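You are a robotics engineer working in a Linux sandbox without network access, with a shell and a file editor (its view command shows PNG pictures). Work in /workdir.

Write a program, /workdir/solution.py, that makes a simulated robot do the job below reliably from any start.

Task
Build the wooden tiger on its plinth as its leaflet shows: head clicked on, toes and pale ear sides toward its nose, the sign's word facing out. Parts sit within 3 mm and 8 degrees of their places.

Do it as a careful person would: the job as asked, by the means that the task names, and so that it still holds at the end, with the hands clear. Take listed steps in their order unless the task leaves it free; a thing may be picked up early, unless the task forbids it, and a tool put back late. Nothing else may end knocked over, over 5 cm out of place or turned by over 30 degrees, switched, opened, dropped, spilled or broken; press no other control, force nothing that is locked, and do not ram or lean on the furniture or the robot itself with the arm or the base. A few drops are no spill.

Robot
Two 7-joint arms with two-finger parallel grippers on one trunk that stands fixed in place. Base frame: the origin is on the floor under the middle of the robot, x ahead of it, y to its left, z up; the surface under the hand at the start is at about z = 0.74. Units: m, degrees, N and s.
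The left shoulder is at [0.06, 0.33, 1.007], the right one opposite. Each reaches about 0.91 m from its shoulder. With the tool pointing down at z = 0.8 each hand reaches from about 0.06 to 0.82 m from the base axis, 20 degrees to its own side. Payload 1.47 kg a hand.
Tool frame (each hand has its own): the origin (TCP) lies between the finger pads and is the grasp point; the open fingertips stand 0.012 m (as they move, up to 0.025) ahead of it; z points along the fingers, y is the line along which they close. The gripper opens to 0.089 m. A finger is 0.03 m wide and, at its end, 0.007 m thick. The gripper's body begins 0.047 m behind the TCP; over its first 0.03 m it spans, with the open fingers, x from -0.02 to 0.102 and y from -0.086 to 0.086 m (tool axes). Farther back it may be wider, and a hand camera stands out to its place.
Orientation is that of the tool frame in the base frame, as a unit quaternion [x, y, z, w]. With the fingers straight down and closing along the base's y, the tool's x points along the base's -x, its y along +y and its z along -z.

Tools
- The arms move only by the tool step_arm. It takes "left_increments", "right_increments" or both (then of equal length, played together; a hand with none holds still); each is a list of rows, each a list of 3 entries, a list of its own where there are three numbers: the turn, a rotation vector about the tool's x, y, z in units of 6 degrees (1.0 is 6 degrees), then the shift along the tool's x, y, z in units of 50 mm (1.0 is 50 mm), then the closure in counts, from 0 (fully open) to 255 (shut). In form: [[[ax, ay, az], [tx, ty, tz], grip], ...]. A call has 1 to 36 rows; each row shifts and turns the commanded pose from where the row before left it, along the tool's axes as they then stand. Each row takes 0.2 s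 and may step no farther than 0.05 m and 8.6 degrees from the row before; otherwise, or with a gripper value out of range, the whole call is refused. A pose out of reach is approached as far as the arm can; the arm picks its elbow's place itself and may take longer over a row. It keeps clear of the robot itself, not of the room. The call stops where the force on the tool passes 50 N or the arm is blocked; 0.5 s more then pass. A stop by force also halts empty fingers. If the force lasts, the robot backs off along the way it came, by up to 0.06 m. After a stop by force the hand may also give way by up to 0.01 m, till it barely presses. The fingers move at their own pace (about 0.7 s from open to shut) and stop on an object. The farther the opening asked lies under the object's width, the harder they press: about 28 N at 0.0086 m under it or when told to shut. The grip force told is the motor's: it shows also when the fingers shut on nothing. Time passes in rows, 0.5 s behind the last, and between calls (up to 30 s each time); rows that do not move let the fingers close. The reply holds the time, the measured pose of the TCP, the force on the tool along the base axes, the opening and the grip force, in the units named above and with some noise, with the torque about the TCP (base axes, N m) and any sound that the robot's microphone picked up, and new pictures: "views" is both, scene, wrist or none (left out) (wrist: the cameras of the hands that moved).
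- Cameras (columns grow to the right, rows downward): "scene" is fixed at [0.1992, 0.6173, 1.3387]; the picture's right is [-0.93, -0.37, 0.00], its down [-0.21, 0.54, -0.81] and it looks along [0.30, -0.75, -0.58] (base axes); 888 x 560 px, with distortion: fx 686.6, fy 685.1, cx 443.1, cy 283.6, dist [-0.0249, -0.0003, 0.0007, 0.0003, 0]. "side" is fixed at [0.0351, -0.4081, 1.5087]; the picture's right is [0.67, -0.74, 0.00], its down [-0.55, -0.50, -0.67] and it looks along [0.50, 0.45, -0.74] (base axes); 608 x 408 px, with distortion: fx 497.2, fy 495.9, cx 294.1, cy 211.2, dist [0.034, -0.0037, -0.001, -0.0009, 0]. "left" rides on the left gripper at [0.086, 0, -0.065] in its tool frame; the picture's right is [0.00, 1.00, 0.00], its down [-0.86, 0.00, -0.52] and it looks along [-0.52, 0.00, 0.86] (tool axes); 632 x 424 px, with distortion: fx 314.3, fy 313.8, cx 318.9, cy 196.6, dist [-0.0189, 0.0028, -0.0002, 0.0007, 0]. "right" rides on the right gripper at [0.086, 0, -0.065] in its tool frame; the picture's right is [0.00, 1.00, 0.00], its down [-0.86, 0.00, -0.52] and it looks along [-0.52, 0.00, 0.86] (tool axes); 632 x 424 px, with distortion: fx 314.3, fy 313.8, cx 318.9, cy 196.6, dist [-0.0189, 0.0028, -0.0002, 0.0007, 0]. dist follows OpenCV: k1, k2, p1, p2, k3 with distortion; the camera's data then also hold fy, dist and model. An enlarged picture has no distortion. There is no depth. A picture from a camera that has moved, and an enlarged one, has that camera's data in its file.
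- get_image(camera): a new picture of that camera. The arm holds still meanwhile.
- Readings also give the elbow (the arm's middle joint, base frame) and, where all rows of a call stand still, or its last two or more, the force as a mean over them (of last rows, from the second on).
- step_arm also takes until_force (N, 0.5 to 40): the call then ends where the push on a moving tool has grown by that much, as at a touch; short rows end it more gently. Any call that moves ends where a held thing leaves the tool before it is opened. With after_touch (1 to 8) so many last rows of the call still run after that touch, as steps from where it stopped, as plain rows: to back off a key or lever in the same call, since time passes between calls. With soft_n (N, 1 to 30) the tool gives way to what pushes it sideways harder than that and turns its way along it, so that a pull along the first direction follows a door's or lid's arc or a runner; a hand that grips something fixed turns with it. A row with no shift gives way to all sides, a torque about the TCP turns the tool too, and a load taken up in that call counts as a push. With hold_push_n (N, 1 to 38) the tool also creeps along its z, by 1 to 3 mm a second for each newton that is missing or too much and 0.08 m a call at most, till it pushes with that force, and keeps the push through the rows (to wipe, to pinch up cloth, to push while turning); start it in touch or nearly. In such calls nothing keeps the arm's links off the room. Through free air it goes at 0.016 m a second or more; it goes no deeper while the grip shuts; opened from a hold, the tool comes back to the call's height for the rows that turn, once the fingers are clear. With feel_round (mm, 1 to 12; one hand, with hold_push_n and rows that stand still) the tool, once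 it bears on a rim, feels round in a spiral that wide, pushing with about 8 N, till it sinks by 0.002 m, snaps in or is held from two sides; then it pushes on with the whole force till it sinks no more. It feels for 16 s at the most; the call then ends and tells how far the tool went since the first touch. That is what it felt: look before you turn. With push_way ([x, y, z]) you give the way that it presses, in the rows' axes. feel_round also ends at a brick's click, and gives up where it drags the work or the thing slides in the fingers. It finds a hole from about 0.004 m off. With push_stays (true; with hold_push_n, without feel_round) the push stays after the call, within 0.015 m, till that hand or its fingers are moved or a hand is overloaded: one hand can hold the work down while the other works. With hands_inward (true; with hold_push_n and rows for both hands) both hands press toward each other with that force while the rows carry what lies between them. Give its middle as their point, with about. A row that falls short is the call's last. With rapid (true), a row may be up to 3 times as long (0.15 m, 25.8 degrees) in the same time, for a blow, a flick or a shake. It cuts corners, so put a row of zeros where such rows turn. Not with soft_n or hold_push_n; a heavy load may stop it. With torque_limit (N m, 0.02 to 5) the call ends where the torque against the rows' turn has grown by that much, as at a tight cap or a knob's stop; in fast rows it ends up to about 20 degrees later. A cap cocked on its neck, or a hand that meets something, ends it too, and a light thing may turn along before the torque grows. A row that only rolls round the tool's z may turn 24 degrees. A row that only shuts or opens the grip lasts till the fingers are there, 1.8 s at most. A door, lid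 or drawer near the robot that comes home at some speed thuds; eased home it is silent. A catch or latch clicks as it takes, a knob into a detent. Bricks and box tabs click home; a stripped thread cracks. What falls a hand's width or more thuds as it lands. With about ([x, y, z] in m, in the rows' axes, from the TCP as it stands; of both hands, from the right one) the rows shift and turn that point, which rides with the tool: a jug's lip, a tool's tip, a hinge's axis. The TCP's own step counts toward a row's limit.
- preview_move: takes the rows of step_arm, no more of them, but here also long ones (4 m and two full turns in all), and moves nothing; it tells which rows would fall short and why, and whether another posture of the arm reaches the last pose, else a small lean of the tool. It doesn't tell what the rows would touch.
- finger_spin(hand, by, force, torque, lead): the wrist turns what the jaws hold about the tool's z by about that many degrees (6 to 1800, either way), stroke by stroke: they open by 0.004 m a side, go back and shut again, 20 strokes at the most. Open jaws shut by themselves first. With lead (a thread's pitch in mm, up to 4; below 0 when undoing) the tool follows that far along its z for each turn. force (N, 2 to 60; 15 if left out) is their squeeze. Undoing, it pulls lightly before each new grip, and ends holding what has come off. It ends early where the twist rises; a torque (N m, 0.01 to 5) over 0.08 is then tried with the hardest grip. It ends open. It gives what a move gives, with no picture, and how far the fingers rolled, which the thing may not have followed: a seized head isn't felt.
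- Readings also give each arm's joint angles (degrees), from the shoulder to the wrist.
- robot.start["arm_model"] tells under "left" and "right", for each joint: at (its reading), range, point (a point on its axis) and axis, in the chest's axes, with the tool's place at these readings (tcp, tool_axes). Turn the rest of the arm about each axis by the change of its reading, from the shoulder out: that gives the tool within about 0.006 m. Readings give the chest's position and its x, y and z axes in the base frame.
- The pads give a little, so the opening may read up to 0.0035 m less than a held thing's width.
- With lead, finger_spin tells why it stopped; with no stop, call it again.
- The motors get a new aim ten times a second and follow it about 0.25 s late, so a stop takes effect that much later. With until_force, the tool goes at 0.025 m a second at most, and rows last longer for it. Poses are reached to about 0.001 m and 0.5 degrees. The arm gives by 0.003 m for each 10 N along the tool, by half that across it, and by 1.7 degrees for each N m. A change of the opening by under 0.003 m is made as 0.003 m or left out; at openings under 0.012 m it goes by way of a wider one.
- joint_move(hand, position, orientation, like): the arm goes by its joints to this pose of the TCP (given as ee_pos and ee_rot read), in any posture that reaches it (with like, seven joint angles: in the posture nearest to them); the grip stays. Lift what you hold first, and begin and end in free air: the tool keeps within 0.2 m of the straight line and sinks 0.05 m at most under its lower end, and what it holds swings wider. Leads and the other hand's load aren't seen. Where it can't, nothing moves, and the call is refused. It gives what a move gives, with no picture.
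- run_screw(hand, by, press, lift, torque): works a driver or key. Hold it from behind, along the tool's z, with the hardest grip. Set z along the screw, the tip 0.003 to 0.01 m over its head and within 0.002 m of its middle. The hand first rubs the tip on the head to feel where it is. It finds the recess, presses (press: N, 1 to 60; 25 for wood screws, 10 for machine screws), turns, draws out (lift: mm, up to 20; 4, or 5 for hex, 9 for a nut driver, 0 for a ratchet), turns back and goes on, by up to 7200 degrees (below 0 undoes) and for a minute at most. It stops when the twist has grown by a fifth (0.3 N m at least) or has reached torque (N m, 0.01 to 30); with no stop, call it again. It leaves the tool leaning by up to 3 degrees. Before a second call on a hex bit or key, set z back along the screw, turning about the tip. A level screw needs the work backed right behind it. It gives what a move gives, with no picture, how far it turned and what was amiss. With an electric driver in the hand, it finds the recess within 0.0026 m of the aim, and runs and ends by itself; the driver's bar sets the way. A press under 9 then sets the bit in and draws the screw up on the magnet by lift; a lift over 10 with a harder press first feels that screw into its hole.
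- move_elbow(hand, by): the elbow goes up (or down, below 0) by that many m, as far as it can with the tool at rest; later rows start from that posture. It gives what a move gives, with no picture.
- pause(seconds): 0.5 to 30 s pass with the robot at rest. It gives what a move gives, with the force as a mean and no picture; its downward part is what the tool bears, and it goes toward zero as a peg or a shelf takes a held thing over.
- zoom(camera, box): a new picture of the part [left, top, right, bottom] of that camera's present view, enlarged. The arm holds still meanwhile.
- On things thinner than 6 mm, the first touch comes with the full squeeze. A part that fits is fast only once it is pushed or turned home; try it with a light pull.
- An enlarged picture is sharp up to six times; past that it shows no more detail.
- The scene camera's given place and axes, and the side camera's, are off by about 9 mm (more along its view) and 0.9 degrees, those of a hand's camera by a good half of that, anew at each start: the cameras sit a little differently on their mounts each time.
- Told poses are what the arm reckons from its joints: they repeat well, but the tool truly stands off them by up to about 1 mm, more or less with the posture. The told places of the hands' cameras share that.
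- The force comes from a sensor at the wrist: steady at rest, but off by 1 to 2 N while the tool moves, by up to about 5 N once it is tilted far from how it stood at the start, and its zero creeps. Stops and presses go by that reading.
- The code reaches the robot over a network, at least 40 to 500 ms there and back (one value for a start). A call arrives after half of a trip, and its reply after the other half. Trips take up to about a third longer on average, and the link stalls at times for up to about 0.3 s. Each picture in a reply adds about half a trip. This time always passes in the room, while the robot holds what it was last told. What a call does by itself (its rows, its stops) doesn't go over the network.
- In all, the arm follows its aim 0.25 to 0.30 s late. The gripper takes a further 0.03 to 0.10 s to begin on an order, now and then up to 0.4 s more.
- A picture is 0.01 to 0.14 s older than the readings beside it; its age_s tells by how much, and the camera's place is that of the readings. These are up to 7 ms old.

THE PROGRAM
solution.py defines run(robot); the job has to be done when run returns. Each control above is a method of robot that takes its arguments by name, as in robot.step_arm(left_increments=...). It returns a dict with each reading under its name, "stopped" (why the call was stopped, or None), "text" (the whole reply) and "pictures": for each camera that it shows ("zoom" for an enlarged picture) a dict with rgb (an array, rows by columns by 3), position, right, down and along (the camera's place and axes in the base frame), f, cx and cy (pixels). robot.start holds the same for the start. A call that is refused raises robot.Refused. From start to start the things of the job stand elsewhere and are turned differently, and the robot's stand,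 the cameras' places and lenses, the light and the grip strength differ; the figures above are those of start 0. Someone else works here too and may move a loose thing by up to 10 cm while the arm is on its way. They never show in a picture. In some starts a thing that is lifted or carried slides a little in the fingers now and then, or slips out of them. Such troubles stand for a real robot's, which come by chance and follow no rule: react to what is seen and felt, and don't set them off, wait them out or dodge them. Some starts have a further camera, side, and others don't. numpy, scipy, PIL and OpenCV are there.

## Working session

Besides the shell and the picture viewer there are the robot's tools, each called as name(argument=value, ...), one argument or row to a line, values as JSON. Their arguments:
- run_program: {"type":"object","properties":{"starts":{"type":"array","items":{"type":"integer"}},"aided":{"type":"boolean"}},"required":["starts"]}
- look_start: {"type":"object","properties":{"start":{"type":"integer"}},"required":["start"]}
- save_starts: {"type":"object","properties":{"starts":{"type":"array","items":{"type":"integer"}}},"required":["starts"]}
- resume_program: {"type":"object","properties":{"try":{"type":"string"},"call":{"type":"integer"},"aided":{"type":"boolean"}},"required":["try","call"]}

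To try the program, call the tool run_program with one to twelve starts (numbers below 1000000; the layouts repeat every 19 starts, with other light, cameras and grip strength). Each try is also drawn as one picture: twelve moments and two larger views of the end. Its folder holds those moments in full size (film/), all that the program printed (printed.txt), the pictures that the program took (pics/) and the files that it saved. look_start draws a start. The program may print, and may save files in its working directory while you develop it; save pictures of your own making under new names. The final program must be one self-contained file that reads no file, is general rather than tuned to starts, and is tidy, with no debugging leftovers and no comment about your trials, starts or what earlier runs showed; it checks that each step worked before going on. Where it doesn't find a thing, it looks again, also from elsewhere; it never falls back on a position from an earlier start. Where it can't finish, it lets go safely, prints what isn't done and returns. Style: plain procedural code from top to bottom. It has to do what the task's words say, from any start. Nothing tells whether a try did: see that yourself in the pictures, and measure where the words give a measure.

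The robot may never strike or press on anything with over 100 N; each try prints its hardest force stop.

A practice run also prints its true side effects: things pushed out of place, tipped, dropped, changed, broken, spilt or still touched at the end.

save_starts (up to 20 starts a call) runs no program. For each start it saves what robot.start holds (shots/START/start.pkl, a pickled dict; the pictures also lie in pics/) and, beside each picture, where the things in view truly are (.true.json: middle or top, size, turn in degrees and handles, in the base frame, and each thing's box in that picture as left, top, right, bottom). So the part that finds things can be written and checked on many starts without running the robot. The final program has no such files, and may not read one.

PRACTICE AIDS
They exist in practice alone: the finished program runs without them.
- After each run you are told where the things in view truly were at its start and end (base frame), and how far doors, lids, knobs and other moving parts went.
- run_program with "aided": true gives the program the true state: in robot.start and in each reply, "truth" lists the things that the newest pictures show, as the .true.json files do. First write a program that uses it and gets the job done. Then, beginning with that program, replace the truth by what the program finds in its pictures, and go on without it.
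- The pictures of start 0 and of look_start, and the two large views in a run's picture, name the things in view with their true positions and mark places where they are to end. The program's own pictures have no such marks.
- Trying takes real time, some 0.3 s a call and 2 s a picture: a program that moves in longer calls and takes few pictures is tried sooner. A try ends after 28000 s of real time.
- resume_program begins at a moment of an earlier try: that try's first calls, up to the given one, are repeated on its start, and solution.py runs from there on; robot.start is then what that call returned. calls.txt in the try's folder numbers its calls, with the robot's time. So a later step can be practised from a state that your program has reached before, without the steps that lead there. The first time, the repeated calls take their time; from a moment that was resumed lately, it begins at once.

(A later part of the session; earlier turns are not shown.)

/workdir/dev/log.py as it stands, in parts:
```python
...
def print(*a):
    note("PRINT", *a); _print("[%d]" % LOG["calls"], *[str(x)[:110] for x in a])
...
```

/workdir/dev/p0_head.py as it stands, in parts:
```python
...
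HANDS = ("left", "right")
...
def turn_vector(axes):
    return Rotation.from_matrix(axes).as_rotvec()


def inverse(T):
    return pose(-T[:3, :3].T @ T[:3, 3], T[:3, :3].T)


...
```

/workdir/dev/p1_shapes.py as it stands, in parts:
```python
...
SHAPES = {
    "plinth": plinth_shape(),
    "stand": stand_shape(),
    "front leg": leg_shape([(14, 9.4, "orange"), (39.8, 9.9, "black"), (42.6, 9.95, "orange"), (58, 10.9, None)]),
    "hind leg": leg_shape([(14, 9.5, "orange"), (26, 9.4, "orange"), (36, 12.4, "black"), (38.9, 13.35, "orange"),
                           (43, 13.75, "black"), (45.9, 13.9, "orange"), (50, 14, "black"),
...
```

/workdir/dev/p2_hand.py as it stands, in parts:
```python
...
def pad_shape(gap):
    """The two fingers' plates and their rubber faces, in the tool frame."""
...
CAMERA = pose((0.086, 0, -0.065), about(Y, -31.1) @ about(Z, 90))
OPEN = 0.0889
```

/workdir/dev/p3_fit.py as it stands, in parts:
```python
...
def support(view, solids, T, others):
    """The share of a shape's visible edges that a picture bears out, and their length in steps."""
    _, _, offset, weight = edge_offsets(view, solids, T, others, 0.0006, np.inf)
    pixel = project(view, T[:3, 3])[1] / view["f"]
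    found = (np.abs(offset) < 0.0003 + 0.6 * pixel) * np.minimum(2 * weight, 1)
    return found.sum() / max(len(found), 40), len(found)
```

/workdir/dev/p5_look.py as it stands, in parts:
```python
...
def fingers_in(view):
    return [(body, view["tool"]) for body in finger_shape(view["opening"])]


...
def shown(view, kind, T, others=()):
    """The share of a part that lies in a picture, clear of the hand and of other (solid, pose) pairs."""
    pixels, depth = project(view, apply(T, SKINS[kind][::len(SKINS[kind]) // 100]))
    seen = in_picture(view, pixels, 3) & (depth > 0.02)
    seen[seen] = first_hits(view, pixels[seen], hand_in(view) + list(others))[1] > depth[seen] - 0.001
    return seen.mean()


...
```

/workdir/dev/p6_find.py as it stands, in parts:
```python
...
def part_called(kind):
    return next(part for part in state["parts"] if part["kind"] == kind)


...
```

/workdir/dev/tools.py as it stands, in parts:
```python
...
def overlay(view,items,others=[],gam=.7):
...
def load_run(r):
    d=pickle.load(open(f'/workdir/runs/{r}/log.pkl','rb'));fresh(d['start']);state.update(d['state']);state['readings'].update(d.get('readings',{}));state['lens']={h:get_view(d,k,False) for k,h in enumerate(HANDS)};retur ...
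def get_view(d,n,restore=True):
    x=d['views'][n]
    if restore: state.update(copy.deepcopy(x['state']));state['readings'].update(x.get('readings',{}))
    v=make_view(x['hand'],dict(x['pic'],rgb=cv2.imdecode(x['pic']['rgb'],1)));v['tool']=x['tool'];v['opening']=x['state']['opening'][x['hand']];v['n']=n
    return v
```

run_program(
  starts=[27,29,31,32,33,34,35,37],
)

```text
start 27: the program ran to its end; ended at 842 s after 439 calls; force stops 0; side effects: none; picture: runs/019_start27/film.png
truly, at the start (base frame, m): tiger plinth middle [0.412, 0.13, 0.751], turned -84.0 degrees; front leg middle [0.37, 0.293, 0.774], turned 72.0 degrees; front leg middle [0.341, 0.407, 0.774], turned 169.0 degrees; hind leg middle [0.52, 0.085, 0.774], turned -136.0 degrees; hind leg middle [0.282, 0.102, 0.774], turned 136.0 degrees; tiger body middle [0.457, 0.374, 0.779], turned 1.0 degrees; neck ruff middle [0.326, -0.039, 0.747], turned 171.0 degrees; tiger ear middle [0.537, -0.092, 0.763], turned -102.0 degrees; tiger ear middle [0.527, -0.141, 0.763], turned -102.0 degrees; tiger tail middle [0.23, -0.027, 0.747], turned 129.0 degrees; name sign middle [0.474, -0.134, 0.761], turned -102.0 degrees; tiger head middle [0.304, -0.147, 0.763], turned -178.0 degrees; long rose stem middle [0.505, -0.289, 0.832], turned -90.0 degrees; short rose stem middle [0.445, -0.29, 0.812], turned -90.0 degrees; leaf sprig middle [0.385, -0.29, 0.795], turned -90.0 degrees; parts stand middle [0.501, -0.14, 0.748], turned -102.0 degrees
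truly, at the end (base frame, m): tiger plinth middle [0.412, 0.13, 0.751], turned -84.0 degrees; front leg middle [0.439, 0.188, 0.788], turned -84.0 degrees; front leg middle [0.405, 0.186, 0.788], turned -84.0 degrees; hind leg middle [0.449, 0.091, 0.788], turned -84.0 degrees; hind leg middle [0.414, 0.088, 0.788], turned -84.0 degrees; tiger body middle [0.428, 0.131, 0.851], turned -84.0 degrees; neck ruff middle [0.424, 0.178, 0.871], turned -105.0 degrees; tiger ear middle [0.409, 0.173, 0.931], turned -84.0 degrees; tiger ear middle [0.439, 0.176, 0.931], turned -84.0 degrees; tiger tail middle [0.435, 0.065, 0.896], turned -85.0 degrees; name sign middle [0.372, 0.126, 0.771], turned -84.0 degrees; tiger head middle [0.423, 0.186, 0.902], turned -84.0 degrees; leaf sprig middle [0.385, -0.35, 0.795], turned -90.0 degrees; moss block middle [0.285, -0.54, 0.758], turned -90.0 degrees; leaf sprig middle [0.325, -0.29, 0.795], turned -90.0 degrees; short rose stem middle [0.445, -0.35, 0.812], turned -90.0 degrees
[439] The tiger is built.
built 11 calls 439 cpu 96 MB 360

start 29: the program ran to its end; ended at 631 s after 396 calls; force stops 0; side effects: none; picture: runs/019_start29/film.png
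truly, at the start (base frame, m): tiger plinth middle [0.531, 0.007, 0.751], turned 117.0 degrees; front leg middle [0.414, 0.25, 0.774], turned 123.0 degrees; front leg middle [0.34, -0.077, 0.774], turned 149.0 degrees; hind leg middle [0.36, 0.19, 0.774], turned -8.0 degrees; hind leg middle [0.332, 0.036, 0.774], turned 3.0 degrees; tiger body middle [0.54, 0.213, 0.779], turned 89.0 degrees; neck ruff middle [0.374, -0.179, 0.747], turned -23.0 degrees; tiger ear middle [0.537, -0.153, 0.763], turned -89.0 degrees; tiger ear middle [0.538, -0.203, 0.763], turned -89.0 degrees; tiger tail middle [0.642, -0.239, 0.747], turned -149.0 degrees; name sign middle [0.485, -0.209, 0.761], turned -89.0 degrees; tiger head middle [0.375, -0.273, 0.763], turned -38.0 degrees; long rose stem middle [0.556, -0.388, 0.832], turned -90.0 degrees; short rose stem middle [0.495, -0.39, 0.812], turned -90.0 degrees; leaf sprig middle [0.435, -0.39, 0.795], turned -90.0 degrees; leaf sprig middle [0.375, -0.39, 0.795], turned -90.0 degrees
truly, at the end (base frame, m): tiger plinth middle [0.531, 0.008, 0.751], turned 117.0 degrees; front leg middle [0.559, -0.041, 0.788], turned 117.0 degrees; front leg middle [0.529, -0.057, 0.788], turned 117.0 degrees; hind leg middle [0.515, 0.045, 0.788], turned 117.0 degrees; hind leg middle [0.484, 0.029, 0.788], turned 118.0 degrees; tiger body middle [0.519, 0.0, 0.851], turned 118.0 degrees; neck ruff middle [0.541, -0.042, 0.871], turned -58.0 degrees; tiger ear middle [0.553, -0.032, 0.931], turned 119.0 degrees; tiger ear middle [0.526, -0.046, 0.931], turned 118.0 degrees; tiger tail middle [0.49, 0.057, 0.896], turned 117.0 degrees; name sign middle [0.567, 0.026, 0.771], turned 117.0 degrees; tiger head middle [0.545, -0.049,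 0.902], turned 118.0 degrees; leaf sprig middle [0.375, -0.39, 0.795], turned -90.0 degrees; leaf sprig middle [0.435, -0.45, 0.795], turned -90.0 degrees; leaf sprig middle [0.435, -0.39, 0.795], turned -90.0 degrees; short rose stem middle [0.495, -0.45, 0.812], turned -90.0 degrees
truly, parts that move: light switch rocker turns from -7 (shut) to 7 (open) degrees: 7 at the start, 7 to 7 on the way, 7 at the end
[396] The tiger is built.
built 11 calls 396 cpu 96 MB 355

start 31: the program ran to its end; ended at 708 s after 455 calls; force stops 0; side effects: none; picture: runs/019_start31/film.png
truly, at the start (base frame, m): tiger plinth middle [0.464, 0.014, 0.751], turned 121.0 degrees; front leg middle [0.295, 0.208, 0.774], turned 67.0 degrees; front leg middle [0.453, 0.168, 0.774], turned 171.0 degrees; hind leg middle [0.357, -0.156, 0.774], turned 32.0 degrees; hind leg middle [0.392, 0.188, 0.774], turned 39.0 degrees; tiger body middle [0.485, 0.274, 0.779], turned -75.0 degrees; neck ruff middle [0.295, 0.126, 0.747], turned 162.0 degrees; tiger ear middle [0.48, -0.145, 0.763], turned -82.0 degrees; tiger ear middle [0.487, -0.195, 0.763], turned -82.0 degrees; tiger tail middle [0.276, -0.2, 0.748], turned 118.0 degrees; name sign middle [0.435, -0.207, 0.761], turned -82.0 degrees; tiger head middle [0.272, -0.03, 0.763], turned 129.0 degrees; long rose stem middle [0.506, -0.388, 0.832], turned -90.0 degrees; short rose stem middle [0.445, -0.39, 0.812], turned -90.0 degrees; leaf sprig middle [0.385, -0.39, 0.795], turned -90.0 degrees; leaf sprig middle [0.325, -0.39, 0.795], turned -90.0 degrees
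truly, at the end (base frame, m): tiger plinth middle [0.464, 0.014, 0.751], turned 121.0 degrees; front leg middle [0.495, -0.032, 0.788], turned 121.0 degrees; front leg middle [0.465, -0.05, 0.788], turned 121.0 degrees; hind leg middle [0.416, 0.034, 0.788], turned 121.0 degrees; hind leg middle [0.445, 0.051, 0.788], turned 121.0 degrees; tiger body middle [0.452, 0.007, 0.851], turned 121.0 degrees; neck ruff middle [0.477, -0.034, 0.871], turned -81.0 degrees; tiger ear middle [0.488, -0.023, 0.931], turned 121.0 degrees; tiger ear middle [0.461, -0.038, 0.931], turned 118.0 degrees; tiger tail middle [0.419, 0.063, 0.896], turned 121.0 degrees; name sign middle [0.498, 0.035, 0.771], turned 121.0 degrees; tiger head middle [0.48, -0.04, 0.902], turned 120.0 degrees; leaf sprig middle [0.325, -0.39, 0.795], turned -90.0 degrees; leaf sprig middle [0.385, -0.45, 0.795], turned -90.0 degrees; leaf sprig middle [0.385, -0.39, 0.795], turned -90.0 degrees; short rose stem middle [0.445, -0.45, 0.812], turned -90.0 degrees
[378] Taking stock, since the sign is not where it was.
[455] The tiger is built.
built 11 calls 455 cpu 113 MB 363

start 32: the program ran to its end; ended at 2299 s after 753 calls; force stops 0; side effects: none; picture: runs/019_start32/film.png
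truly, at the start (base frame, m): tiger plinth middle [0.371, 0.107, 0.751], turned -45.0 degrees; front leg middle [0.537, 0.139, 0.774], turned -16.0 degrees; front leg middle [0.402, 0.28, 0.774], turned -40.0 degrees; hind leg middle [0.617, 0.236, 0.774], turned -120.0 degrees; hind leg middle [0.327, 0.41, 0.774], turned 77.0 degrees; tiger body middle [0.526, 0.312, 0.779], turned 83.0 degrees; neck ruff middle [0.33, -0.108, 0.747], turned -68.0 degrees; tiger ear middle [0.51, -0.091, 0.763], turned -114.0 degrees; tiger ear middle [0.49, -0.137, 0.763], turned -114.0 degrees; tiger tail middle [0.668, -0.215, 0.747], turned 157.0 degrees; name sign middle [0.44, -0.12, 0.761], turned -114.0 degrees; tiger head middle [0.571, 0.047, 0.763], turned 76.0 degrees; long rose stem middle [0.555, -0.288, 0.832], turned -90.0 degrees; leaf sprig middle [0.435, -0.29, 0.795], turned -90.0 degrees; short rose stem middle [0.495, -0.29, 0.812], turned -90.0 degrees; leaf sprig middle [0.375, -0.29, 0.795], turned -90.0 degrees
truly, at the end (base frame, m): tiger plinth middle [0.369, 0.106, 0.751], turned -45.0 degrees; front leg middle [0.453, 0.137, 0.757], turned 142.0 degrees; front leg middle [0.387, 0.306, 0.774], turned -1.0 degrees; hind leg middle [0.617, 0.236, 0.774], turned -120.0 degrees; hind leg middle [0.327, 0.41, 0.774], turned 77.0 degrees; tiger body middle [0.526, 0.312, 0.779], turned 83.0 degrees; neck ruff middle [0.33, -0.108, 0.747], turned -68.0 degrees; tiger ear middle [0.51, -0.091, 0.763], turned -114.0 degrees; tiger ear middle [0.49, -0.137, 0.763], turned -114.0 degrees; tiger tail middle [0.668, -0.215, 0.747], turned 157.0 degrees; name sign middle [0.44, -0.12, 0.761], turned -114.0 degrees; tiger head middle [0.571, 0.047, 0.763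], turned 76.0 degrees; moss block middle [0.335, -0.54, 0.758], turned -90.0 degrees; leaf sprig middle [0.435, -0.35, 0.795], turned -90.0 degrees; leaf sprig middle [0.375, -0.29, 0.795], turned -90.0 degrees; short rose stem middle [0.495, -0.35, 0.812], turned -90.0 degrees
truly, parts that move: light switch rocker turns from -7 (shut) to 7 (open) degrees: 7 at the start, 7 to 7 on the way, 7 at the end
[159] Taking stock, since the front leg is not where it was.
[245] Taking stock, since the front leg is not where it was.
[392] Taking stock, since the front leg is not where it was.
[443] Taking stock, since the front leg is not where it was.
[502] Taking stock, since the front leg slipped out of the fingers.
[578] Taking stock, since the front leg is not where it was.
[636] Taking stock, since the front leg is not where it was.
[694] Taking stock, since the front leg is not where it was.
[752] Taking stock, since the front leg is not where it was.
[753] Not put on: front leg, front leg, hind leg, hind leg, body, ruff, head, ear, ear, tail, sign.
built 0 calls 753 cpu 1093 MB 436

start 33: the program ran to its end; ended at 688 s after 443 calls; force stops 0; side effects: none; picture: runs/019_start33/film.png
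truly, at the start (base frame, m): tiger plinth middle [0.542, 0.181, 0.751], turned -84.0 degrees; front leg middle [0.33, 0.074, 0.774], turned -143.0 degrees; front leg middle [0.443, 0.037, 0.774], turned 172.0 degrees; hind leg middle [0.552, 0.395, 0.774], turned -151.0 degrees; hind leg middle [0.36, 0.242, 0.774], turned 139.0 degrees; tiger body middle [0.437, 0.377, 0.779], turned -110.0 degrees; neck ruff middle [0.302, -0.172, 0.747], turned -119.0 degrees; tiger ear middle [0.593, 0.008, 0.763], turned -110.0 degrees; tiger ear middle [0.576, -0.04, 0.763], turned -110.0 degrees; tiger tail middle [0.425, 0.22, 0.748], turned -1.0 degrees; name sign middle [0.525, -0.026, 0.761], turned -110.0 degrees; tiger head middle [0.386, -0.073, 0.763], turned 147.0 degrees; long rose stem middle [0.555, -0.239, 0.832], turned -90.0 degrees; short rose stem middle [0.495, -0.24, 0.812], turned -90.0 degrees; parts stand middle [0.551, -0.036, 0.748], turned -110.0 degrees; leaf sprig middle [0.435, -0.24, 0.795], turned -90.0 degrees
truly, at the end (base frame, m): tiger plinth middle [0.543, 0.181, 0.751], turned -84.0 degrees; front leg middle [0.535, 0.236, 0.788], turned -84.0 degrees; front leg middle [0.569, 0.24, 0.788], turned -84.0 degrees; hind leg middle [0.58, 0.143, 0.788], turned -84.0 degrees; hind leg middle [0.545, 0.14, 0.788], turned -83.0 degrees; tiger body middle [0.559, 0.182, 0.851], turned -84.0 degrees; neck ruff middle [0.553, 0.231, 0.871], turned -121.0 degrees; tiger ear middle [0.538, 0.224, 0.931], turned -82.0 degrees; tiger ear middle [0.569, 0.228, 0.931], turned -84.0 degrees; tiger tail middle [0.566, 0.116, 0.896], turned -84.0 degrees; name sign middle [0.505, 0.177, 0.771], turned -84.0 degrees; tiger head middle [0.552, 0.237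, 0.902], turned -83.0 degrees; moss block middle [0.335, -0.49, 0.758], turned -90.0 degrees; leaf sprig middle [0.435, -0.3, 0.795], turned -90.0 degrees; long planter middle [0.46, -0.49, 0.771], turned -90.0 degrees; leaf sprig middle [0.375, -0.24, 0.795], turned -90.0 degrees
[408] Taking stock, since the sign is not where it was.
[443] The tiger is built.
built 11 calls 443 cpu 113 MB 367

start 34: the program ran to its end; ended at 1338 s after 928 calls; force stops 0; side effects: none; picture: runs/019_start34/film.png
truly, at the start (base frame, m): tiger plinth middle [0.531, 0.064, 0.751], turned -40.0 degrees; front leg middle [0.362, 0.098, 0.774], turned 17.0 degrees; front leg middle [0.407, 0.324, 0.774], turned 77.0 degrees; hind leg middle [0.414, 0.232, 0.774], turned 153.0 degrees; hind leg middle [0.489, 0.33, 0.774], turned 28.0 degrees; tiger body middle [0.617, 0.28, 0.779], turned -111.0 degrees; neck ruff middle [0.459, -0.144, 0.747], turned -37.0 degrees; tiger ear middle [0.638, -0.096, 0.763], turned -95.0 degrees; tiger ear middle [0.633, -0.145, 0.763], turned -95.0 degrees; tiger tail middle [0.495, -0.239, 0.747], turned 16.0 degrees; name sign middle [0.58, -0.146, 0.761], turned -95.0 degrees; tiger head middle [0.372, -0.19, 0.763], turned 82.0 degrees; long rose stem middle [0.605, -0.338, 0.832], turned -90.0 degrees; long rose stem middle [0.606, -0.398, 0.832], turned -90.0 degrees; short rose stem middle [0.545, -0.34, 0.812], turned -90.0 degrees; leaf sprig middle [0.485, -0.34, 0.795], turned -90.0 degrees
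truly, at the end (base frame, m): tiger plinth middle [0.531, 0.064, 0.751], turned -40.0 degrees; front leg middle [0.487, 0.098, 0.788], turned -40.0 degrees; front leg middle [0.509, 0.124, 0.788], turned -40.0 degrees; hind leg middle [0.584, 0.062, 0.788], turned -40.0 degrees; hind leg middle [0.562, 0.036, 0.788], turned -40.0 degrees; tiger body middle [0.541, 0.076, 0.851], turned -40.0 degrees; neck ruff middle [0.505, 0.108, 0.871], turned -62.0 degrees; tiger ear middle [0.518, 0.117, 0.931], turned -39.0 degrees; tiger ear middle [0.498, 0.093, 0.931], turned -41.0 degrees; tiger tail middle [0.497, -0.239, 0.747], turned 16.0 degrees; name sign middle [0.58, -0.147, 0.761], turned -95.0 degrees; tiger head middle [0.499, 0.112, 0.902], turned -40.0 degrees; leaf sprig middle [0.425, -0.34, 0.795], turned -90.0 degrees; leaf sprig middle [0.485, -0.4, 0.795], turned -90.0 degrees; moss block middle [0.385, -0.59, 0.758], turned -90.0 degrees; leaf sprig middle [0.485, -0.34, 0.795], turned -90.0 degrees
truly, parts that move: light switch rocker turns from -7 (shut) to 7 (open) degrees: 7 at the start, 7 to 7 on the way, 7 at the end
[62] Taking stock, since the plinth is not where it was.
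[110] Taking stock, since the plinth is not where it was.
[157] Taking stock, since the plinth is not where it was.
[205] Taking stock, since the plinth is not where it was.
[252] Taking stock, since the plinth is not where it was.
[527] Taking stock, since the fingers did not close on the ruff as they should.
[571] Taking stock, since the fingers did not close on the ruff as they should.
[805] Taking stock, since the fingers did not close on the ear as they should.
[926] Taking stock, since the fingers did not close on the tail as they should.
[928] Not put on: tail, sign.
built 9 calls 928 cpu 194 MB 426

start 35: the program ran to its end; ended at 970 s after 547 calls; force stops 0; side effects: none; picture: runs/019_start35/film.png
truly, at the start (base frame, m): tiger plinth middle [0.509, 0.085, 0.751], turned -1.0 degrees; front leg middle [0.367, 0.295, 0.774], turned 54.0 degrees; front leg middle [0.454, 0.265, 0.774], turned 59.0 degrees; hind leg middle [0.393, 0.225, 0.774], turned 68.0 degrees; hind leg middle [0.375, 0.394, 0.774], turned 72.0 degrees; tiger body middle [0.566, 0.298, 0.779], turned -122.0 degrees; neck ruff middle [0.608, -0.041, 0.747], turned -21.0 degrees; tiger ear middle [0.517, -0.069, 0.763], turned -89.0 degrees; tiger ear middle [0.517, -0.119, 0.763], turned -89.0 degrees; tiger tail middle [0.589, -0.209, 0.747], turned -107.0 degrees; name sign middle [0.464, -0.125, 0.761], turned -89.0 degrees; tiger head middle [0.321, -0.148, 0.763], turned 126.0 degrees; long rose stem middle [0.555, -0.288, 0.832], turned -90.0 degrees; short rose stem middle [0.495, -0.29, 0.812], turned -90.0 degrees; leaf sprig middle [0.435, -0.29, 0.795], turned -90.0 degrees; leaf sprig middle [0.375, -0.29, 0.795], turned -90.0 degrees
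truly, at the end (base frame, m): tiger plinth middle [0.509, 0.085, 0.751], turned -1.0 degrees; front leg middle [0.454, 0.083, 0.788], turned -1.0 degrees; front leg middle [0.454, 0.117, 0.788], turned -1.0 degrees; hind leg middle [0.551, 0.116, 0.788], turned 0.0 degrees; hind leg middle [0.551, 0.082, 0.788], turned -1.0 degrees; tiger body middle [0.51, 0.099, 0.851], turned 0.0 degrees; neck ruff middle [0.463, 0.099, 0.871], turned -68.0 degrees; tiger ear middle [0.466, 0.115, 0.931], turned 3.0 degrees; tiger ear middle [0.466, 0.084, 0.931], turned 0.0 degrees; tiger tail middle [0.575, 0.098, 0.896], turned -2.0 degrees; name sign middle [0.509, 0.045, 0.771], turned -1.0 degrees; tiger head middle [0.455, 0.099, 0.902], turned 0.0 degrees; moss block middle [0.335, -0.54, 0.758], turned -90.0 degrees; leaf sprig middle [0.435, -0.35, 0.795], turned -90.0 degrees; leaf sprig middle [0.375, -0.29, 0.795], turned -90.0 degrees; short rose stem middle [0.495, -0.35, 0.812], turned -90.0 degrees
[164] Taking stock, since the body slipped out of the fingers.
[336] Taking stock, since the ear slipped out of the fingers.
[547] The tiger is built.
built 11 calls 547 cpu 173 MB 375

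start 37: the program ran to its end; ended at 846 s after 512 calls; force stops 0; side effects: none; picture: runs/019_start37/film.png
truly, at the start (base frame, m): tiger plinth middle [0.363, 0.079, 0.751], turned -58.0 degrees; front leg middle [0.505, 0.035, 0.774], turned 37.0 degrees; front leg middle [0.548, 0.341, 0.774], turned 142.0 degrees; hind leg middle [0.506, 0.179, 0.774], turned 125.0 degrees; hind leg middle [0.508, 0.242, 0.774], turned 158.0 degrees; tiger body middle [0.582, 0.091, 0.779], turned 101.0 degrees; neck ruff middle [0.383, -0.168, 0.747], turned 146.0 degrees; tiger ear middle [0.552, -0.136, 0.763], turned -103.0 degrees; tiger ear middle [0.541, -0.185, 0.763], turned -103.0 degrees; tiger tail middle [0.54, -0.042, 0.748], turned 89.0 degrees; name sign middle [0.488, -0.178, 0.761], turned -103.0 degrees; tiger head middle [0.37, -0.261, 0.763], turned 99.0 degrees; long rose stem middle [0.555, -0.338, 0.832], turned -90.0 degrees; short rose stem middle [0.495, -0.34, 0.812], turned -90.0 degrees; leaf sprig middle [0.435, -0.34, 0.795], turned -90.0 degrees; leaf sprig middle [0.375, -0.34, 0.795], turned -90.0 degrees
truly, at the end (base frame, m): tiger plinth middle [0.363, 0.079, 0.751], turned -58.0 degrees; front leg middle [0.36, 0.145, 0.788], turned -58.0 degrees; front leg middle [0.331, 0.126, 0.788], turned -58.0 degrees; hind leg middle [0.383, 0.043, 0.788], turned -58.0 degrees; hind leg middle [0.412, 0.062, 0.788], turned -58.0 degrees; tiger body middle [0.376, 0.088, 0.851], turned -58.0 degrees; neck ruff middle [0.351, 0.128, 0.871], turned -125.0 degrees; tiger ear middle [0.34, 0.117, 0.931], turned -56.0 degrees; tiger ear middle [0.366, 0.134, 0.931], turned -56.0 degrees; tiger tail middle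 [0.41, 0.034, 0.896], turned -58.0 degrees; name sign middle [0.329, 0.058, 0.771], turned -57.0 degrees; tiger head middle [0.347, 0.135, 0.902], turned -58.0 degrees; leaf sprig middle [0.375, -0.34, 0.795], turned -90.0 degrees; leaf sprig middle [0.435, -0.4, 0.795], turned -90.0 degrees; moss block middle [0.335, -0.59, 0.758], turned -90.0 degrees; leaf sprig middle [0.435, -0.34, 0.795], turned -90.0 degrees
truly, parts that move: light switch rocker turns from -7 (shut) to 7 (open) degrees: 7 at the start, 7 to 7 on the way, 7 at the end
[415] Taking stock, since the sign slipped out of the fingers.
[511] The tiger is built.
built 11 calls 511 cpu 121 MB 365
```

```bash
cd /workdir; grep -v "^\S* \S*     [lr] " runs/019_start32/log.txt | awk -F'[][ ]' '$2<=260' | grep -v "low way" | cut -c1-170 | head -90
```

```text
[20 34s] cameras True table 739.2
[22 44s]   confirm plinth None [10] (1.3 0.6 0.1)(-0.7 0.6 -0.0) 0.88/1256 0.58/1267 
[24 52s] identify stand [11] 22 (465 -130 747) yaw -114 0.78 1015 rival stand 0.65 1014 OK
[25 52s] identify sign [12] 4 (439 -119 760) yaw -114 0.97 869 rival sign 0.97 560 OK
[27 60s] identify ear [13] 5 (510 -90 762) yaw -115 0.92 141 rival ear 0.60 215 OK
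[29 62s] identify ear [14] 5 (489 -136 761) yaw -115 0.92 140 rival ear 0.58 214 OK
[31 64s] identify tail [15] 8 (468 -186 786) yaw -127 0.08 298 rival tail 0.04 345 rejected
[34 72s] identify body [16] 24 (526 314 779) yaw -96 0.47 1014 rival body 0.41 1030 rejected
[36 76s] identify body [17] 25 (576 65 752) yaw -103 0.18 448 rival body 0.18 457 rejected
[38 81s] identify body [18] 22 (531 355 782) yaw -96 0.39 1043 rival body 0.24 489 rejected
[40 86s] identify head [19] 23 (571 47 762) yaw 77 0.52 453 rival head 0.32 519 rejected
[42 91s] identify head [20] 23 (524 273 760) yaw -98 0.36 532 rival head 0.25 477 rejected
[43 91s] identify head [21] 21 (532 375 762) yaw -98 0.35 415 rival head 0.25 474 rejected
[45 98s] identify front leg [22] 47 (316 424 774) yaw -24 0.25 525 rival front leg 0.27 596 rejected
[47 102s] identify front leg [23] 47 (405 281 774) yaw -40 0.62 587 rival front leg 0.53 650 OK
[49 107s] identify hind leg [24] 46 (612 234 774) yaw -30 0.70 800 rival hind leg 0.67 877 OK
[50 107s] identify front leg [25] 47 (534 133 775) yaw -16 0.59 666 rival front leg 0.52 714 rejected
[51 107s] identify front leg [26] 50 (552 370 773) yaw -26 0.21 538 rival front leg 0.19 533 rejected
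[52 107s] identify front leg [27] 50 (524 254 774) yaw -6 0.21 542 rival front leg 0.20 598 rejected
[54 124s] identify tail [28] 32 (532 367 747) yaw -84 0.16 457 rival tail 0.16 490 rejected
[56 127s] identify tail [29] 34 (588 63 746) yaw -142 0.10 371 rival tail 0.10 408 rejected
[58 134s] identify tail [30] 21 (665 -213 749) yaw 156 0.91 466 rival tail 0.24 484 OK
[60 143s] identify ruff [31] 22 (834 109 747) yaw -125 0.15 327  rejected
[61 143s] identify ruff [32] 23 (837 263 747) yaw -102 0.16 328  rejected
[65 155s] identify ruff [33] 24 (330 -108 749) yaw -9 0.97 532  OK
[88 202s]   confirm plinth None [42] (-1.3 5.9 4.9)(-1.7 1.5 0.3) 0.65/1233 0.36/1218 
[90 206s]   confirm stand None [43] GONE 0.51/833 0.48/850 
[92 209s] identify stand [44] 23 (461 -133 747) yaw -110 0.14 752 rival stand 0.12 805 rejected
[93 209s] identify stand [45] 22 (475 -175 747) yaw -24 0.31 1327 rival stand 0.31 1343 rejected
[95 213s] identify stand [46] 21 (491 -103 747) yaw 156 0.21 883 rival stand 0.21 889 rejected
[99 224s] search (838 -299 781) r 66 [47] False ['body 0.39', 'head 0.42', 'hind leg 0.58', 'front leg 0.56'] []
[104 276s] search (528 316 779) r 35 [48, 49] True ['body 0.73', 'head 0.66', 'hind leg 0.65', 'front leg 0.81', 'body 0.65'] [('body', '(532 304 795)', '(-0.02 -0.01 1.0
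[108 318s] search (578 57 762) r 35 [50, 51] False ['head 0.95', 'hind leg 0.44', 'front leg 0.54', 'head 0.56'] []
[112 352s] search (316 419 774) r 35 [52, 53] False ['head 0.43', 'hind leg 0.76', 'front leg 0.54', 'hind leg 0.45'] []
[116 388s] search (442 465 757) r 49 [54, 55] False ['head 0.24', 'hind leg 0.54', 'front leg 0.71', 'front leg 0.40'] []
[120 420s] search (246 59 766) r 70 [56, 57] False ['head 0.38', 'hind leg 0.47', 'front leg 0.57', 'front leg 0.31'] []
[126 470s] search (271 115 780) r 55 [58, 59, 60] False ['head 0.40', 'hind leg 0.61', 'front leg 0.61', 'hind leg 0.35', 'front leg -0.10'] []
[129 487s] search (270 -243 776) r 31 [61] False ['head 0.26', 'hind leg 0.41', 'front leg 0.48'] []
[131 502s] search (311 -258 742) r 22 [62] False ['head 0.00', 'hind leg 0.12', 'front leg 0.09'] []
[136 537s] search (366 418 772) r 50 [63, 64] False ['head 0.42', 'hind leg 0.71', 'front leg 0.49', 'hind leg 0.50'] []
[139 560s] search (483 -89 761) r 60 [65] False ['head 0.43', 'hind leg 0.45', 'front leg 0.46'] []
[141 577s] search (447 -172 761) r 60 [66] False ['head 0.44', 'hind leg 0.44', 'front leg 0.46'] []
[143 596s] search (338 146 766) r 60 [67] False ['head 0.26', 'hind leg 0.52', 'front leg 0.50'] []
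[147 632s] search (401 83 766) r 60 [68, 69] False ['head 0.30', 'hind leg 0.59', 'front leg 0.54', 'hind leg 0.31'] []
[148 632s] identify head [70] 22 (571 47 761) yaw 76 0.99 563 rival head 0.46 516 OK
[152 660s] identify hind leg [71] 48 (327 413 774) yaw 77 0.67 914 rival hind leg 0.58 927 OK
[154 665s] identify front leg [72] 33 (535 143 775) yaw -16 0.64 630 rival front leg 0.67 558 OK
[154 665s]   plan front leg 0.1 cpu 2
[154 665s]   plan front leg 0.1 cpu 1
[154 665s] take left front leg (6 -0 64) slant 3 cost 0.0
[157 677s]   measure front leg [73] (-1.2 -4.1 0.2)(-0.2 2.2 -0.5) 0.39 769 x19
[159 681s] PRINT Taking stock, since the front leg is not where it was.
[181 719s]   confirm plinth None [82] (1.6 -5.4 -5.2)(1.7 -1.6 -0.3) 0.82/1110 0.55/1145 
[183 724s]   confirm stand None [83] (-0.2 -0.3 0.4)(0.2 0.7 -0.1) 0.91/644 0.71/721 
[187 731s]   confirm front leg None [84] GONE 0.60/688 0.51/665 0.51/617 0.62/620 
[189 735s]   confirm front leg None [85] (3.9 -0.1 1.2)(-2.3 -2.0 0.6) 0.65/645 0.56/616 0.56/596 0.61/610 
[191 739s]   confirm hind leg None [86] (-1.7 3.6 2.5)(4.1 -1.2 0.8) 0.67/904 0.53/888 0.55/874 0.57/864 
[193 745s]   confirm hind leg None [87] (3.6 -1.0 2.3)(-1.5 -1.9 1.0) 0.78/865 0.68/870 0.65/887 0.67/893 
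[195 748s]   confirm body None [88] (2.0 10.8 0.1)(1.1 -0.8 0.1) 0.80/1489 0.63/1477 0.64/793 0.63/794 
[198 754s]   confirm ruff None [89] (0.3 0.2 0.4)(-0.1 -0.2 -0.2) 0.97/528 0.99/325 
[200 757s]   confirm head None [90] (-1.1 0.4 -0.5)(-0.1 0.0 0.0) 0.98/536 
[202 761s]   confirm ear None [91] (0.2 -0.8 0.0)(-1.2 0.4 1.1) 0.86/211 0.78/138 
[203 761s]   confirm ear None [92] (0.4 -1.3 0.1)(-0.8 0.1 1.2) 0.78/208 0.78/133 
[205 763s]   confirm tail None [93] (4.1 -2.4 -2.2)(3.4 1.3 1.1) 0.97/446 
[207 765s]   confirm sign None [94] (0.2 -1.0 -0.3)(0.6 -0.3 0.5) 0.98/590 0.97/587 
[213 784s] search (404 280 766) r 51 [95, 96] False ['front leg 0.80', 'front leg 0.51'] []
[217 813s] search (403 272 774) r 35 [97, 98] False ['front leg 0.93', 'front leg 0.53'] []
[219 832s] search (619 471 787) r 21 [99] False ['front leg 0.51'] []
[221 839s] search (624 476 779) r 17 [100] False ['front leg 0.44'] []
[223 845s] search (639 464 774) r 18 [101] False ['front leg 0.49'] []
[230 873s] search (483 -90 761) r 60 [102, 103] False ['front leg 0.62', 'front leg -0.10'] []
[232 890s] search (447 -172 761) r 60 [104] False ['front leg 0.44'] []
[234 898s] search (339 140 761) r 60 [105] False ['front leg 0.47'] []
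[236 905s] search (402 77 761) r 60 [106] False ['front leg 0.42'] []
[238 912s] identify front leg [107] 33 (401 281 773) yaw -40 0.98 506 rival front leg 0.79 524 OK
[238 912s]   plan front leg 0.0 cpu 1
[238 912s]   plan front leg 0.0 cpu 1
[240 922s] take left front leg (6 0 64) slant 0 cost 0.0
[243 926s]   measure front leg [108] (-2.5 0.8 0.8)(3.2 -2.1 -0.3) 0.41 830 x19
[245 929s] PRINT Taking stock, since the front leg is not where it was.
```

```bash
cd /workdir; grep -v "^\S* \S*     [lr] " runs/019_start34/log.txt | grep -v "low way" | grep -B7 "PRINT" | grep -v confirm | cut -c1-170 | head -90
```

```text
[47 87s]   plan front leg 0.0 cpu 2
[47 87s] take left front leg (6 -0 64) slant 0 cost 0.0
[50 102s]   measure front leg [24] (-0.6 0.0 -0.7)(0.3 0.0 -0.1) 0.94 714 
[53 106s]   measure front leg [24, 25] (-0.0 0.1 -0.2)(-0.1 -0.1 -0.1) 0.95 648 
[55 108s]   gap 20.7 of 21.6
[61 118s]   in hand [26] (-0.5 0.0 -0.1)(0.3 -0.6 0.4) 0.88
[62 118s]   measure plinth [27] (2.0 2.6 -0.3)(-0.0 -0.0 -0.2) 0.46 857 x19
[62 118s] PRINT Taking stock, since the plinth is not where it was.
--
[109 195s]   in hand [48] (-0.5 0.2 -7.4)(-0.4 -0.7 1.9) 0.84
[110 195s]   measure plinth [49] (0.8 2.6 -0.1)(-0.1 -0.0 -0.1) 0.46 869 x19
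[110 195s] PRINT Taking stock, since the plinth is not where it was.
--
[156 271s]   in hand [70] (0.4 -0.0 -0.3)(0.0 -0.1 0.1) 0.84
[157 271s]   measure plinth [71] (2.2 2.6 -0.4)(0.0 -0.0 -0.2) 0.48 870 x19
[157 271s] PRINT Taking stock, since the plinth is not where it was.
--
[204 346s]   in hand [92] (-0.2 0.0 -3.9)(-0.0 -0.5 0.3) 0.80
[205 346s]   measure plinth [93] (0.8 1.7 -0.2)(-0.1 -0.0 -0.1) 0.47 885 x19
[205 346s] PRINT Taking stock, since the plinth is not where it was.
--
[251 426s]   in hand [114] (0.1 0.0 -4.8)(-0.0 -0.5 0.3) 0.78
[252 426s]   measure plinth [115] (2.6 2.2 -0.3)(0.0 -0.1 -0.2) 0.47 872 x19
[252 426s] PRINT Taking stock, since the plinth is not where it was.
--
[511 756s]   pushed body (1.8 -0.3 1.3)(0.1 -0.0 0.1)
[514 759s]   measure body [176] (2.2 -0.6 1.2)(0.2 -0.2 0.1) 0.93 1044 
[514 759s] MOUNTED 4 body (2.1 0.9 1.2)(0.3 -0.0 0.1)
[514 759s]   plan ruff 0.7 cpu 1
[516 764s] take right ruff (-0 0 26) slant 1 cost 0.4
[520 771s]   measure ruff [177] (-3.5 3.6 -0.9)(0.7 1.1 1.5) 0.98 624 
[523 774s]   measure ruff [177, 178] (0.1 -0.0 -0.1)(0.3 0.7 0.0) 0.97 725 
[527 780s] PRINT Taking stock, since the fingers did not close on the ruff as they should.
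--
[562 838s]   plan ruff 0.7 cpu 1
[562 838s] take right ruff (-0 0 26) slant 1 cost 0.4
[565 844s]   measure ruff [196] (1.5 3.1 -1.0)(0.3 -0.9 -0.3) 0.97 627 
[568 848s]   measure ruff [196, 197] (-0.0 0.0 0.1)(-0.2 -1.0 -0.6) 0.87 725 
[571 852s] PRINT Taking stock, since the fingers did not close on the ruff as they should.
--
[792 1151s]   pushed ear (0.7 0.7 -1.1)(-0.0 -0.0 0.1)
[795 1153s]   measure ear [264] (1.6 1.4 1.9)(-0.4 -0.5 1.0) 0.96 249 
[795 1153s] MOUNTED 7 ear (0.3 2.1 1.8)(0.0 -0.7 1.0)
[795 1153s]   plan ear 0.4 cpu 0
[795 1153s] take right ear (0 0 47) slant 2 cost 0.4
[798 1156s]   measure ear [265] (-0.4 1.9 1.5)(-0.6 0.1 -1.2) 0.92 252 
[801 1160s]   measure ear [265, 266] (1.8 -0.5 3.6)(-1.6 0.3 0.9) 0.82 277 
[805 1165s] PRINT Taking stock, since the fingers did not close on the ear as they should.
--
[913 1307s]   pushed ear (-0.1 -0.9 0.2)(0.3 -0.1 -0.2)
[916 1309s]   measure ear [296] (0.8 0.4 0.5)(-0.2 -0.3 -0.8) 0.97 259 
[916 1309s] MOUNTED 8 ear (0.4 0.8 0.5)(0.1 -0.4 -0.8)
[916 1309s]   plan tail 5.1 cpu 12
[916 1309s] take right tail (3 17 14) slant 2 cost 0.2
[919 1325s]   measure tail [297] (-0.4 3.8 0.1)(1.5 0.5 -0.1) 0.97 435 
[922 1328s]   measure tail [297, 298] (-0.2 0.6 1.0)(0.4 0.2 -0.1) 0.94 489 
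[926 1334s] PRINT Taking stock, since the fingers did not close on the tail as they should.
[928 1338s] PRINT Not put on: tail, sign.
```

```bash
cd /workdir; export OMP_NUM_THREADS=1 OPENBLAS_NUM_THREADS=1; cat dev/v.py; cat > dev/t_cal.py <<'EOF'
exec(open('/workdir/dev/env.py').read())
ims=[]
for r in sys.argv[1:]:
    d=load_run(r);cam=d['state']['camera']
    print(r,'table %.1f'%(d['state']['table']*1e3),{h:np.r_[(inverse(CAMERA)@cam[h])[:3,3]*1e3,np.degrees(turn_vector((inverse(CAMERA)@cam[h])[:3,:3]))].round(1) for h in HANDS})
    W=[n for n in range(2,12) if d['views'][n]['pic']['f']<330 and d['views'][n]['call']<24]
    V=[get_view(d,n) for n in W];get_view(d,W[-1]+1);P=part_called('plinth')['pose']
    o=[]
    for v in V:
        s=shown(v,'plinth',P);pads=support(v,pad_shape(OPEN),v['tool'],fingers_in(v)[2:])
        o.append('%s %.2f:%.2f p%.2f'%(v['hand'][0],s,support(v,SHAPES['plinth'],P,fingers_in(v))[0] if s>.3 else 0,pads[0]))
        if len(sys.argv)<4: ims.append(overlay(v,[(SHAPES['plinth'],P),(pad_shape(OPEN),v['tool'])],fingers_in(v)[2:]))
    print('   ',' | '.join(o))
if ims:
    ims=[cv2.resize(i,(632,424)) for i in ims[:8]]
    cv2.imwrite('/workdir/pics/a.png',np.vstack([np.hstack(ims[k:k+2]) for k in range(0,8,2)])[:,:,::-1])
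EOF
python dev/t_cal.py 019_start{27,29,31,32,33,34,35,37}; python dev/t_cal.py 019_start32 >/dev/null
```

```text
exec(open('/workdir/dev/env.py').read())
ims=[];lab=[]
for a in sys.argv[1:]:
    r,ns=a.split(':');d=load_run(r)
    for n in map(int,ns.split(',')):
        v=get_view(d,n)
        E=[e for e in d['events'] if e[3][-1]==n]
        L=state['load'][v['hand']]
        if E:
            e=max(E[-2:] if len(E)>8 else E,key=lambda e:e[5][1]);kind,T=e[1],e[5][0]
            wo=[p for p in state['parts'] if p['kind']==kind and p['pose'] is not None and apart(p['pose'],T)[0]<.02]
            ims.append(overlay(v,[(shape_of(kind),T)],hand_in(v)+neighbours(kind,T,wo[0] if wo else None)));lab.append('%s %d %s %.2f'%(r,n,kind,e[5][1]))
        elif L and v['f']>400:
            nx=d['views'][min(n+1,len(d['views'])-1)]['state']['load'][v['hand']] or L
            ims.append(overlay(v,[(SHAPES[L['part']['kind']],v['tool']@nx['held'])],fingers_in(v)));lab.append('%s %d held'%(r,n))
        else: ims.append(rgb_of(v));lab.append('%s %d'%(r,n))
sheet(ims,'/workdir/pics/a.png',3 if len(ims)>4 else 2,520 if len(ims)>4 else 632,lab)
019_start27 table 738.9 {'left': array([ 4. ,  2.8,  1.1, -0. ,  0.1, -0.4]), 'right': array([-4.4,  0.8,  7.7, -0.3,  0.3, -0. ])}
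    l 1.00:0.97 p0.81 | l 1.00:0.82 p0.80 | l 1.00:0.86 p0.72 | l 0.98:0.93 p0.81 | r 1.00:0.99 p0.84 | r 1.00:0.85 p0.76 | r 0.73:0.96 p0.79 | r 0.63:0.95 p0.88
019_start29 table 740.0 {'left': array([ 1.5, -1.4,  3. ,  0.5,  0.4,  0.6]), 'right': array([-3.3, -5.3, -6.5,  0.2,  0.1, -0.3])}
    l 0.94:0.99 p0.85 | l 1.00:0.82 p0.71 | l 0.44:0.37 p0.64 | l 1.00:0.97 p0.72 | r 1.00:0.96 p0.88 | r 1.00:0.87 p0.71 | r 0.72:0.98 p0.72 | r 1.00:0.98 p0.82
019_start31 table 739.8 {'left': array([-1.7, -2.5, -4.5,  0.3, -0. ,  0.2]), 'right': array([-1.2, -1.3, -3.1, -0.2,  0.1,  0.5])}
    l 1.00:0.95 p0.92 | l 1.00:0.81 p0.77 | l 0.63:0.88 p0.66 | l 0.84:0.97 p0.77 | r 1.00:0.96 p0.72 | r 1.00:0.69 p0.67 | r 0.85:0.82 p0.58 | r 0.89:0.95 p0.69
019_start32 table 739.2 {'left': array([1.6, 2.4, 4.5, 1.4, 0.9, 0.2]), 'right': array([ 1.4, -2. ,  0.9, -0.3,  0.5,  0.1])}
    l 1.00:0.17 p0.35 | l 1.00:0.27 p0.16 | l 1.00:0.68 p0.28 | l 0.93:0.37 p0.32 | r 1.00:0.97 p0.79 | r 1.00:0.94 p0.66 | r 1.00:0.97 p0.66 | r 0.36:0.93 p0.77
019_start33 table 739.1 {'left': array([ 3.4,  4.1, -0.5,  0.5, -0.2, -0. ]), 'right': array([ 0.6, -2.2,  2.7, -0.6,  0.1,  0.3])}
    l 1.00:0.95 p0.82 | l 1.00:0.83 p0.74 | l 0.93:0.97 p0.70 | l 1.00:0.93 p0.81 | r 0.91:0.96 p0.79 | r 1.00:0.98 p0.69 | r 0.24:0.00 p0.69 | r 0.80:0.98 p0.83
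019_start34 table 742.6 {'left': array([ 1.3, -1.4,  4.1, -0.5,  0.1,  0.2]), 'right': array([ 0.1,  5.5, 13.6,  0.5, -0.2, -0.1])}
    l 0.98:0.96 p0.86 | l 1.00:0.65 p0.76 | l 0.77:0.74 p0.73 | l 1.00:0.86 p0.82 | r 0.96:0.93 p0.50 | r 1.00:0.83 p0.45 | r 0.51:0.50 p0.55 | r 1.00:0.98 p0.52
019_start35 table 738.4 {'left': array([ 6.5,  2.6, -6. ,  0.4, -0.1,  0.3]), 'right': array([ 0.5, -0.1, -5.2, -0.3, -0.1,  0.1])}
    l 1.00:0.93 p0.86 | l 1.00:0.78 p0.79 | l 0.76:0.95 p0.70 | l 1.00:0.97 p0.82 | r 0.94:0.98 p0.75 | r 1.00:0.95 p0.73 | r 0.51:0.79 p0.66 | r 0.94:0.99 p0.78
019_start37 table 737.8 {'left': array([-0.2,  3.2,  7.4,  0.5,  0.4, -0.1]), 'right': array([-4.9, -2.7,  5.6, -0.2, -0.2,  0. ])}
    l 1.00:0.82 p0.91 | l 1.00:0.94 p0.87 | l 1.00:0.88 p0.84 | l 0.76:0.85 p0.91 | r 1.00:0.97 p0.89 | r 1.00:0.83 p0.81 | r 1.00:0.90 p0.80 | r 0.49:0.68 p0.87
```

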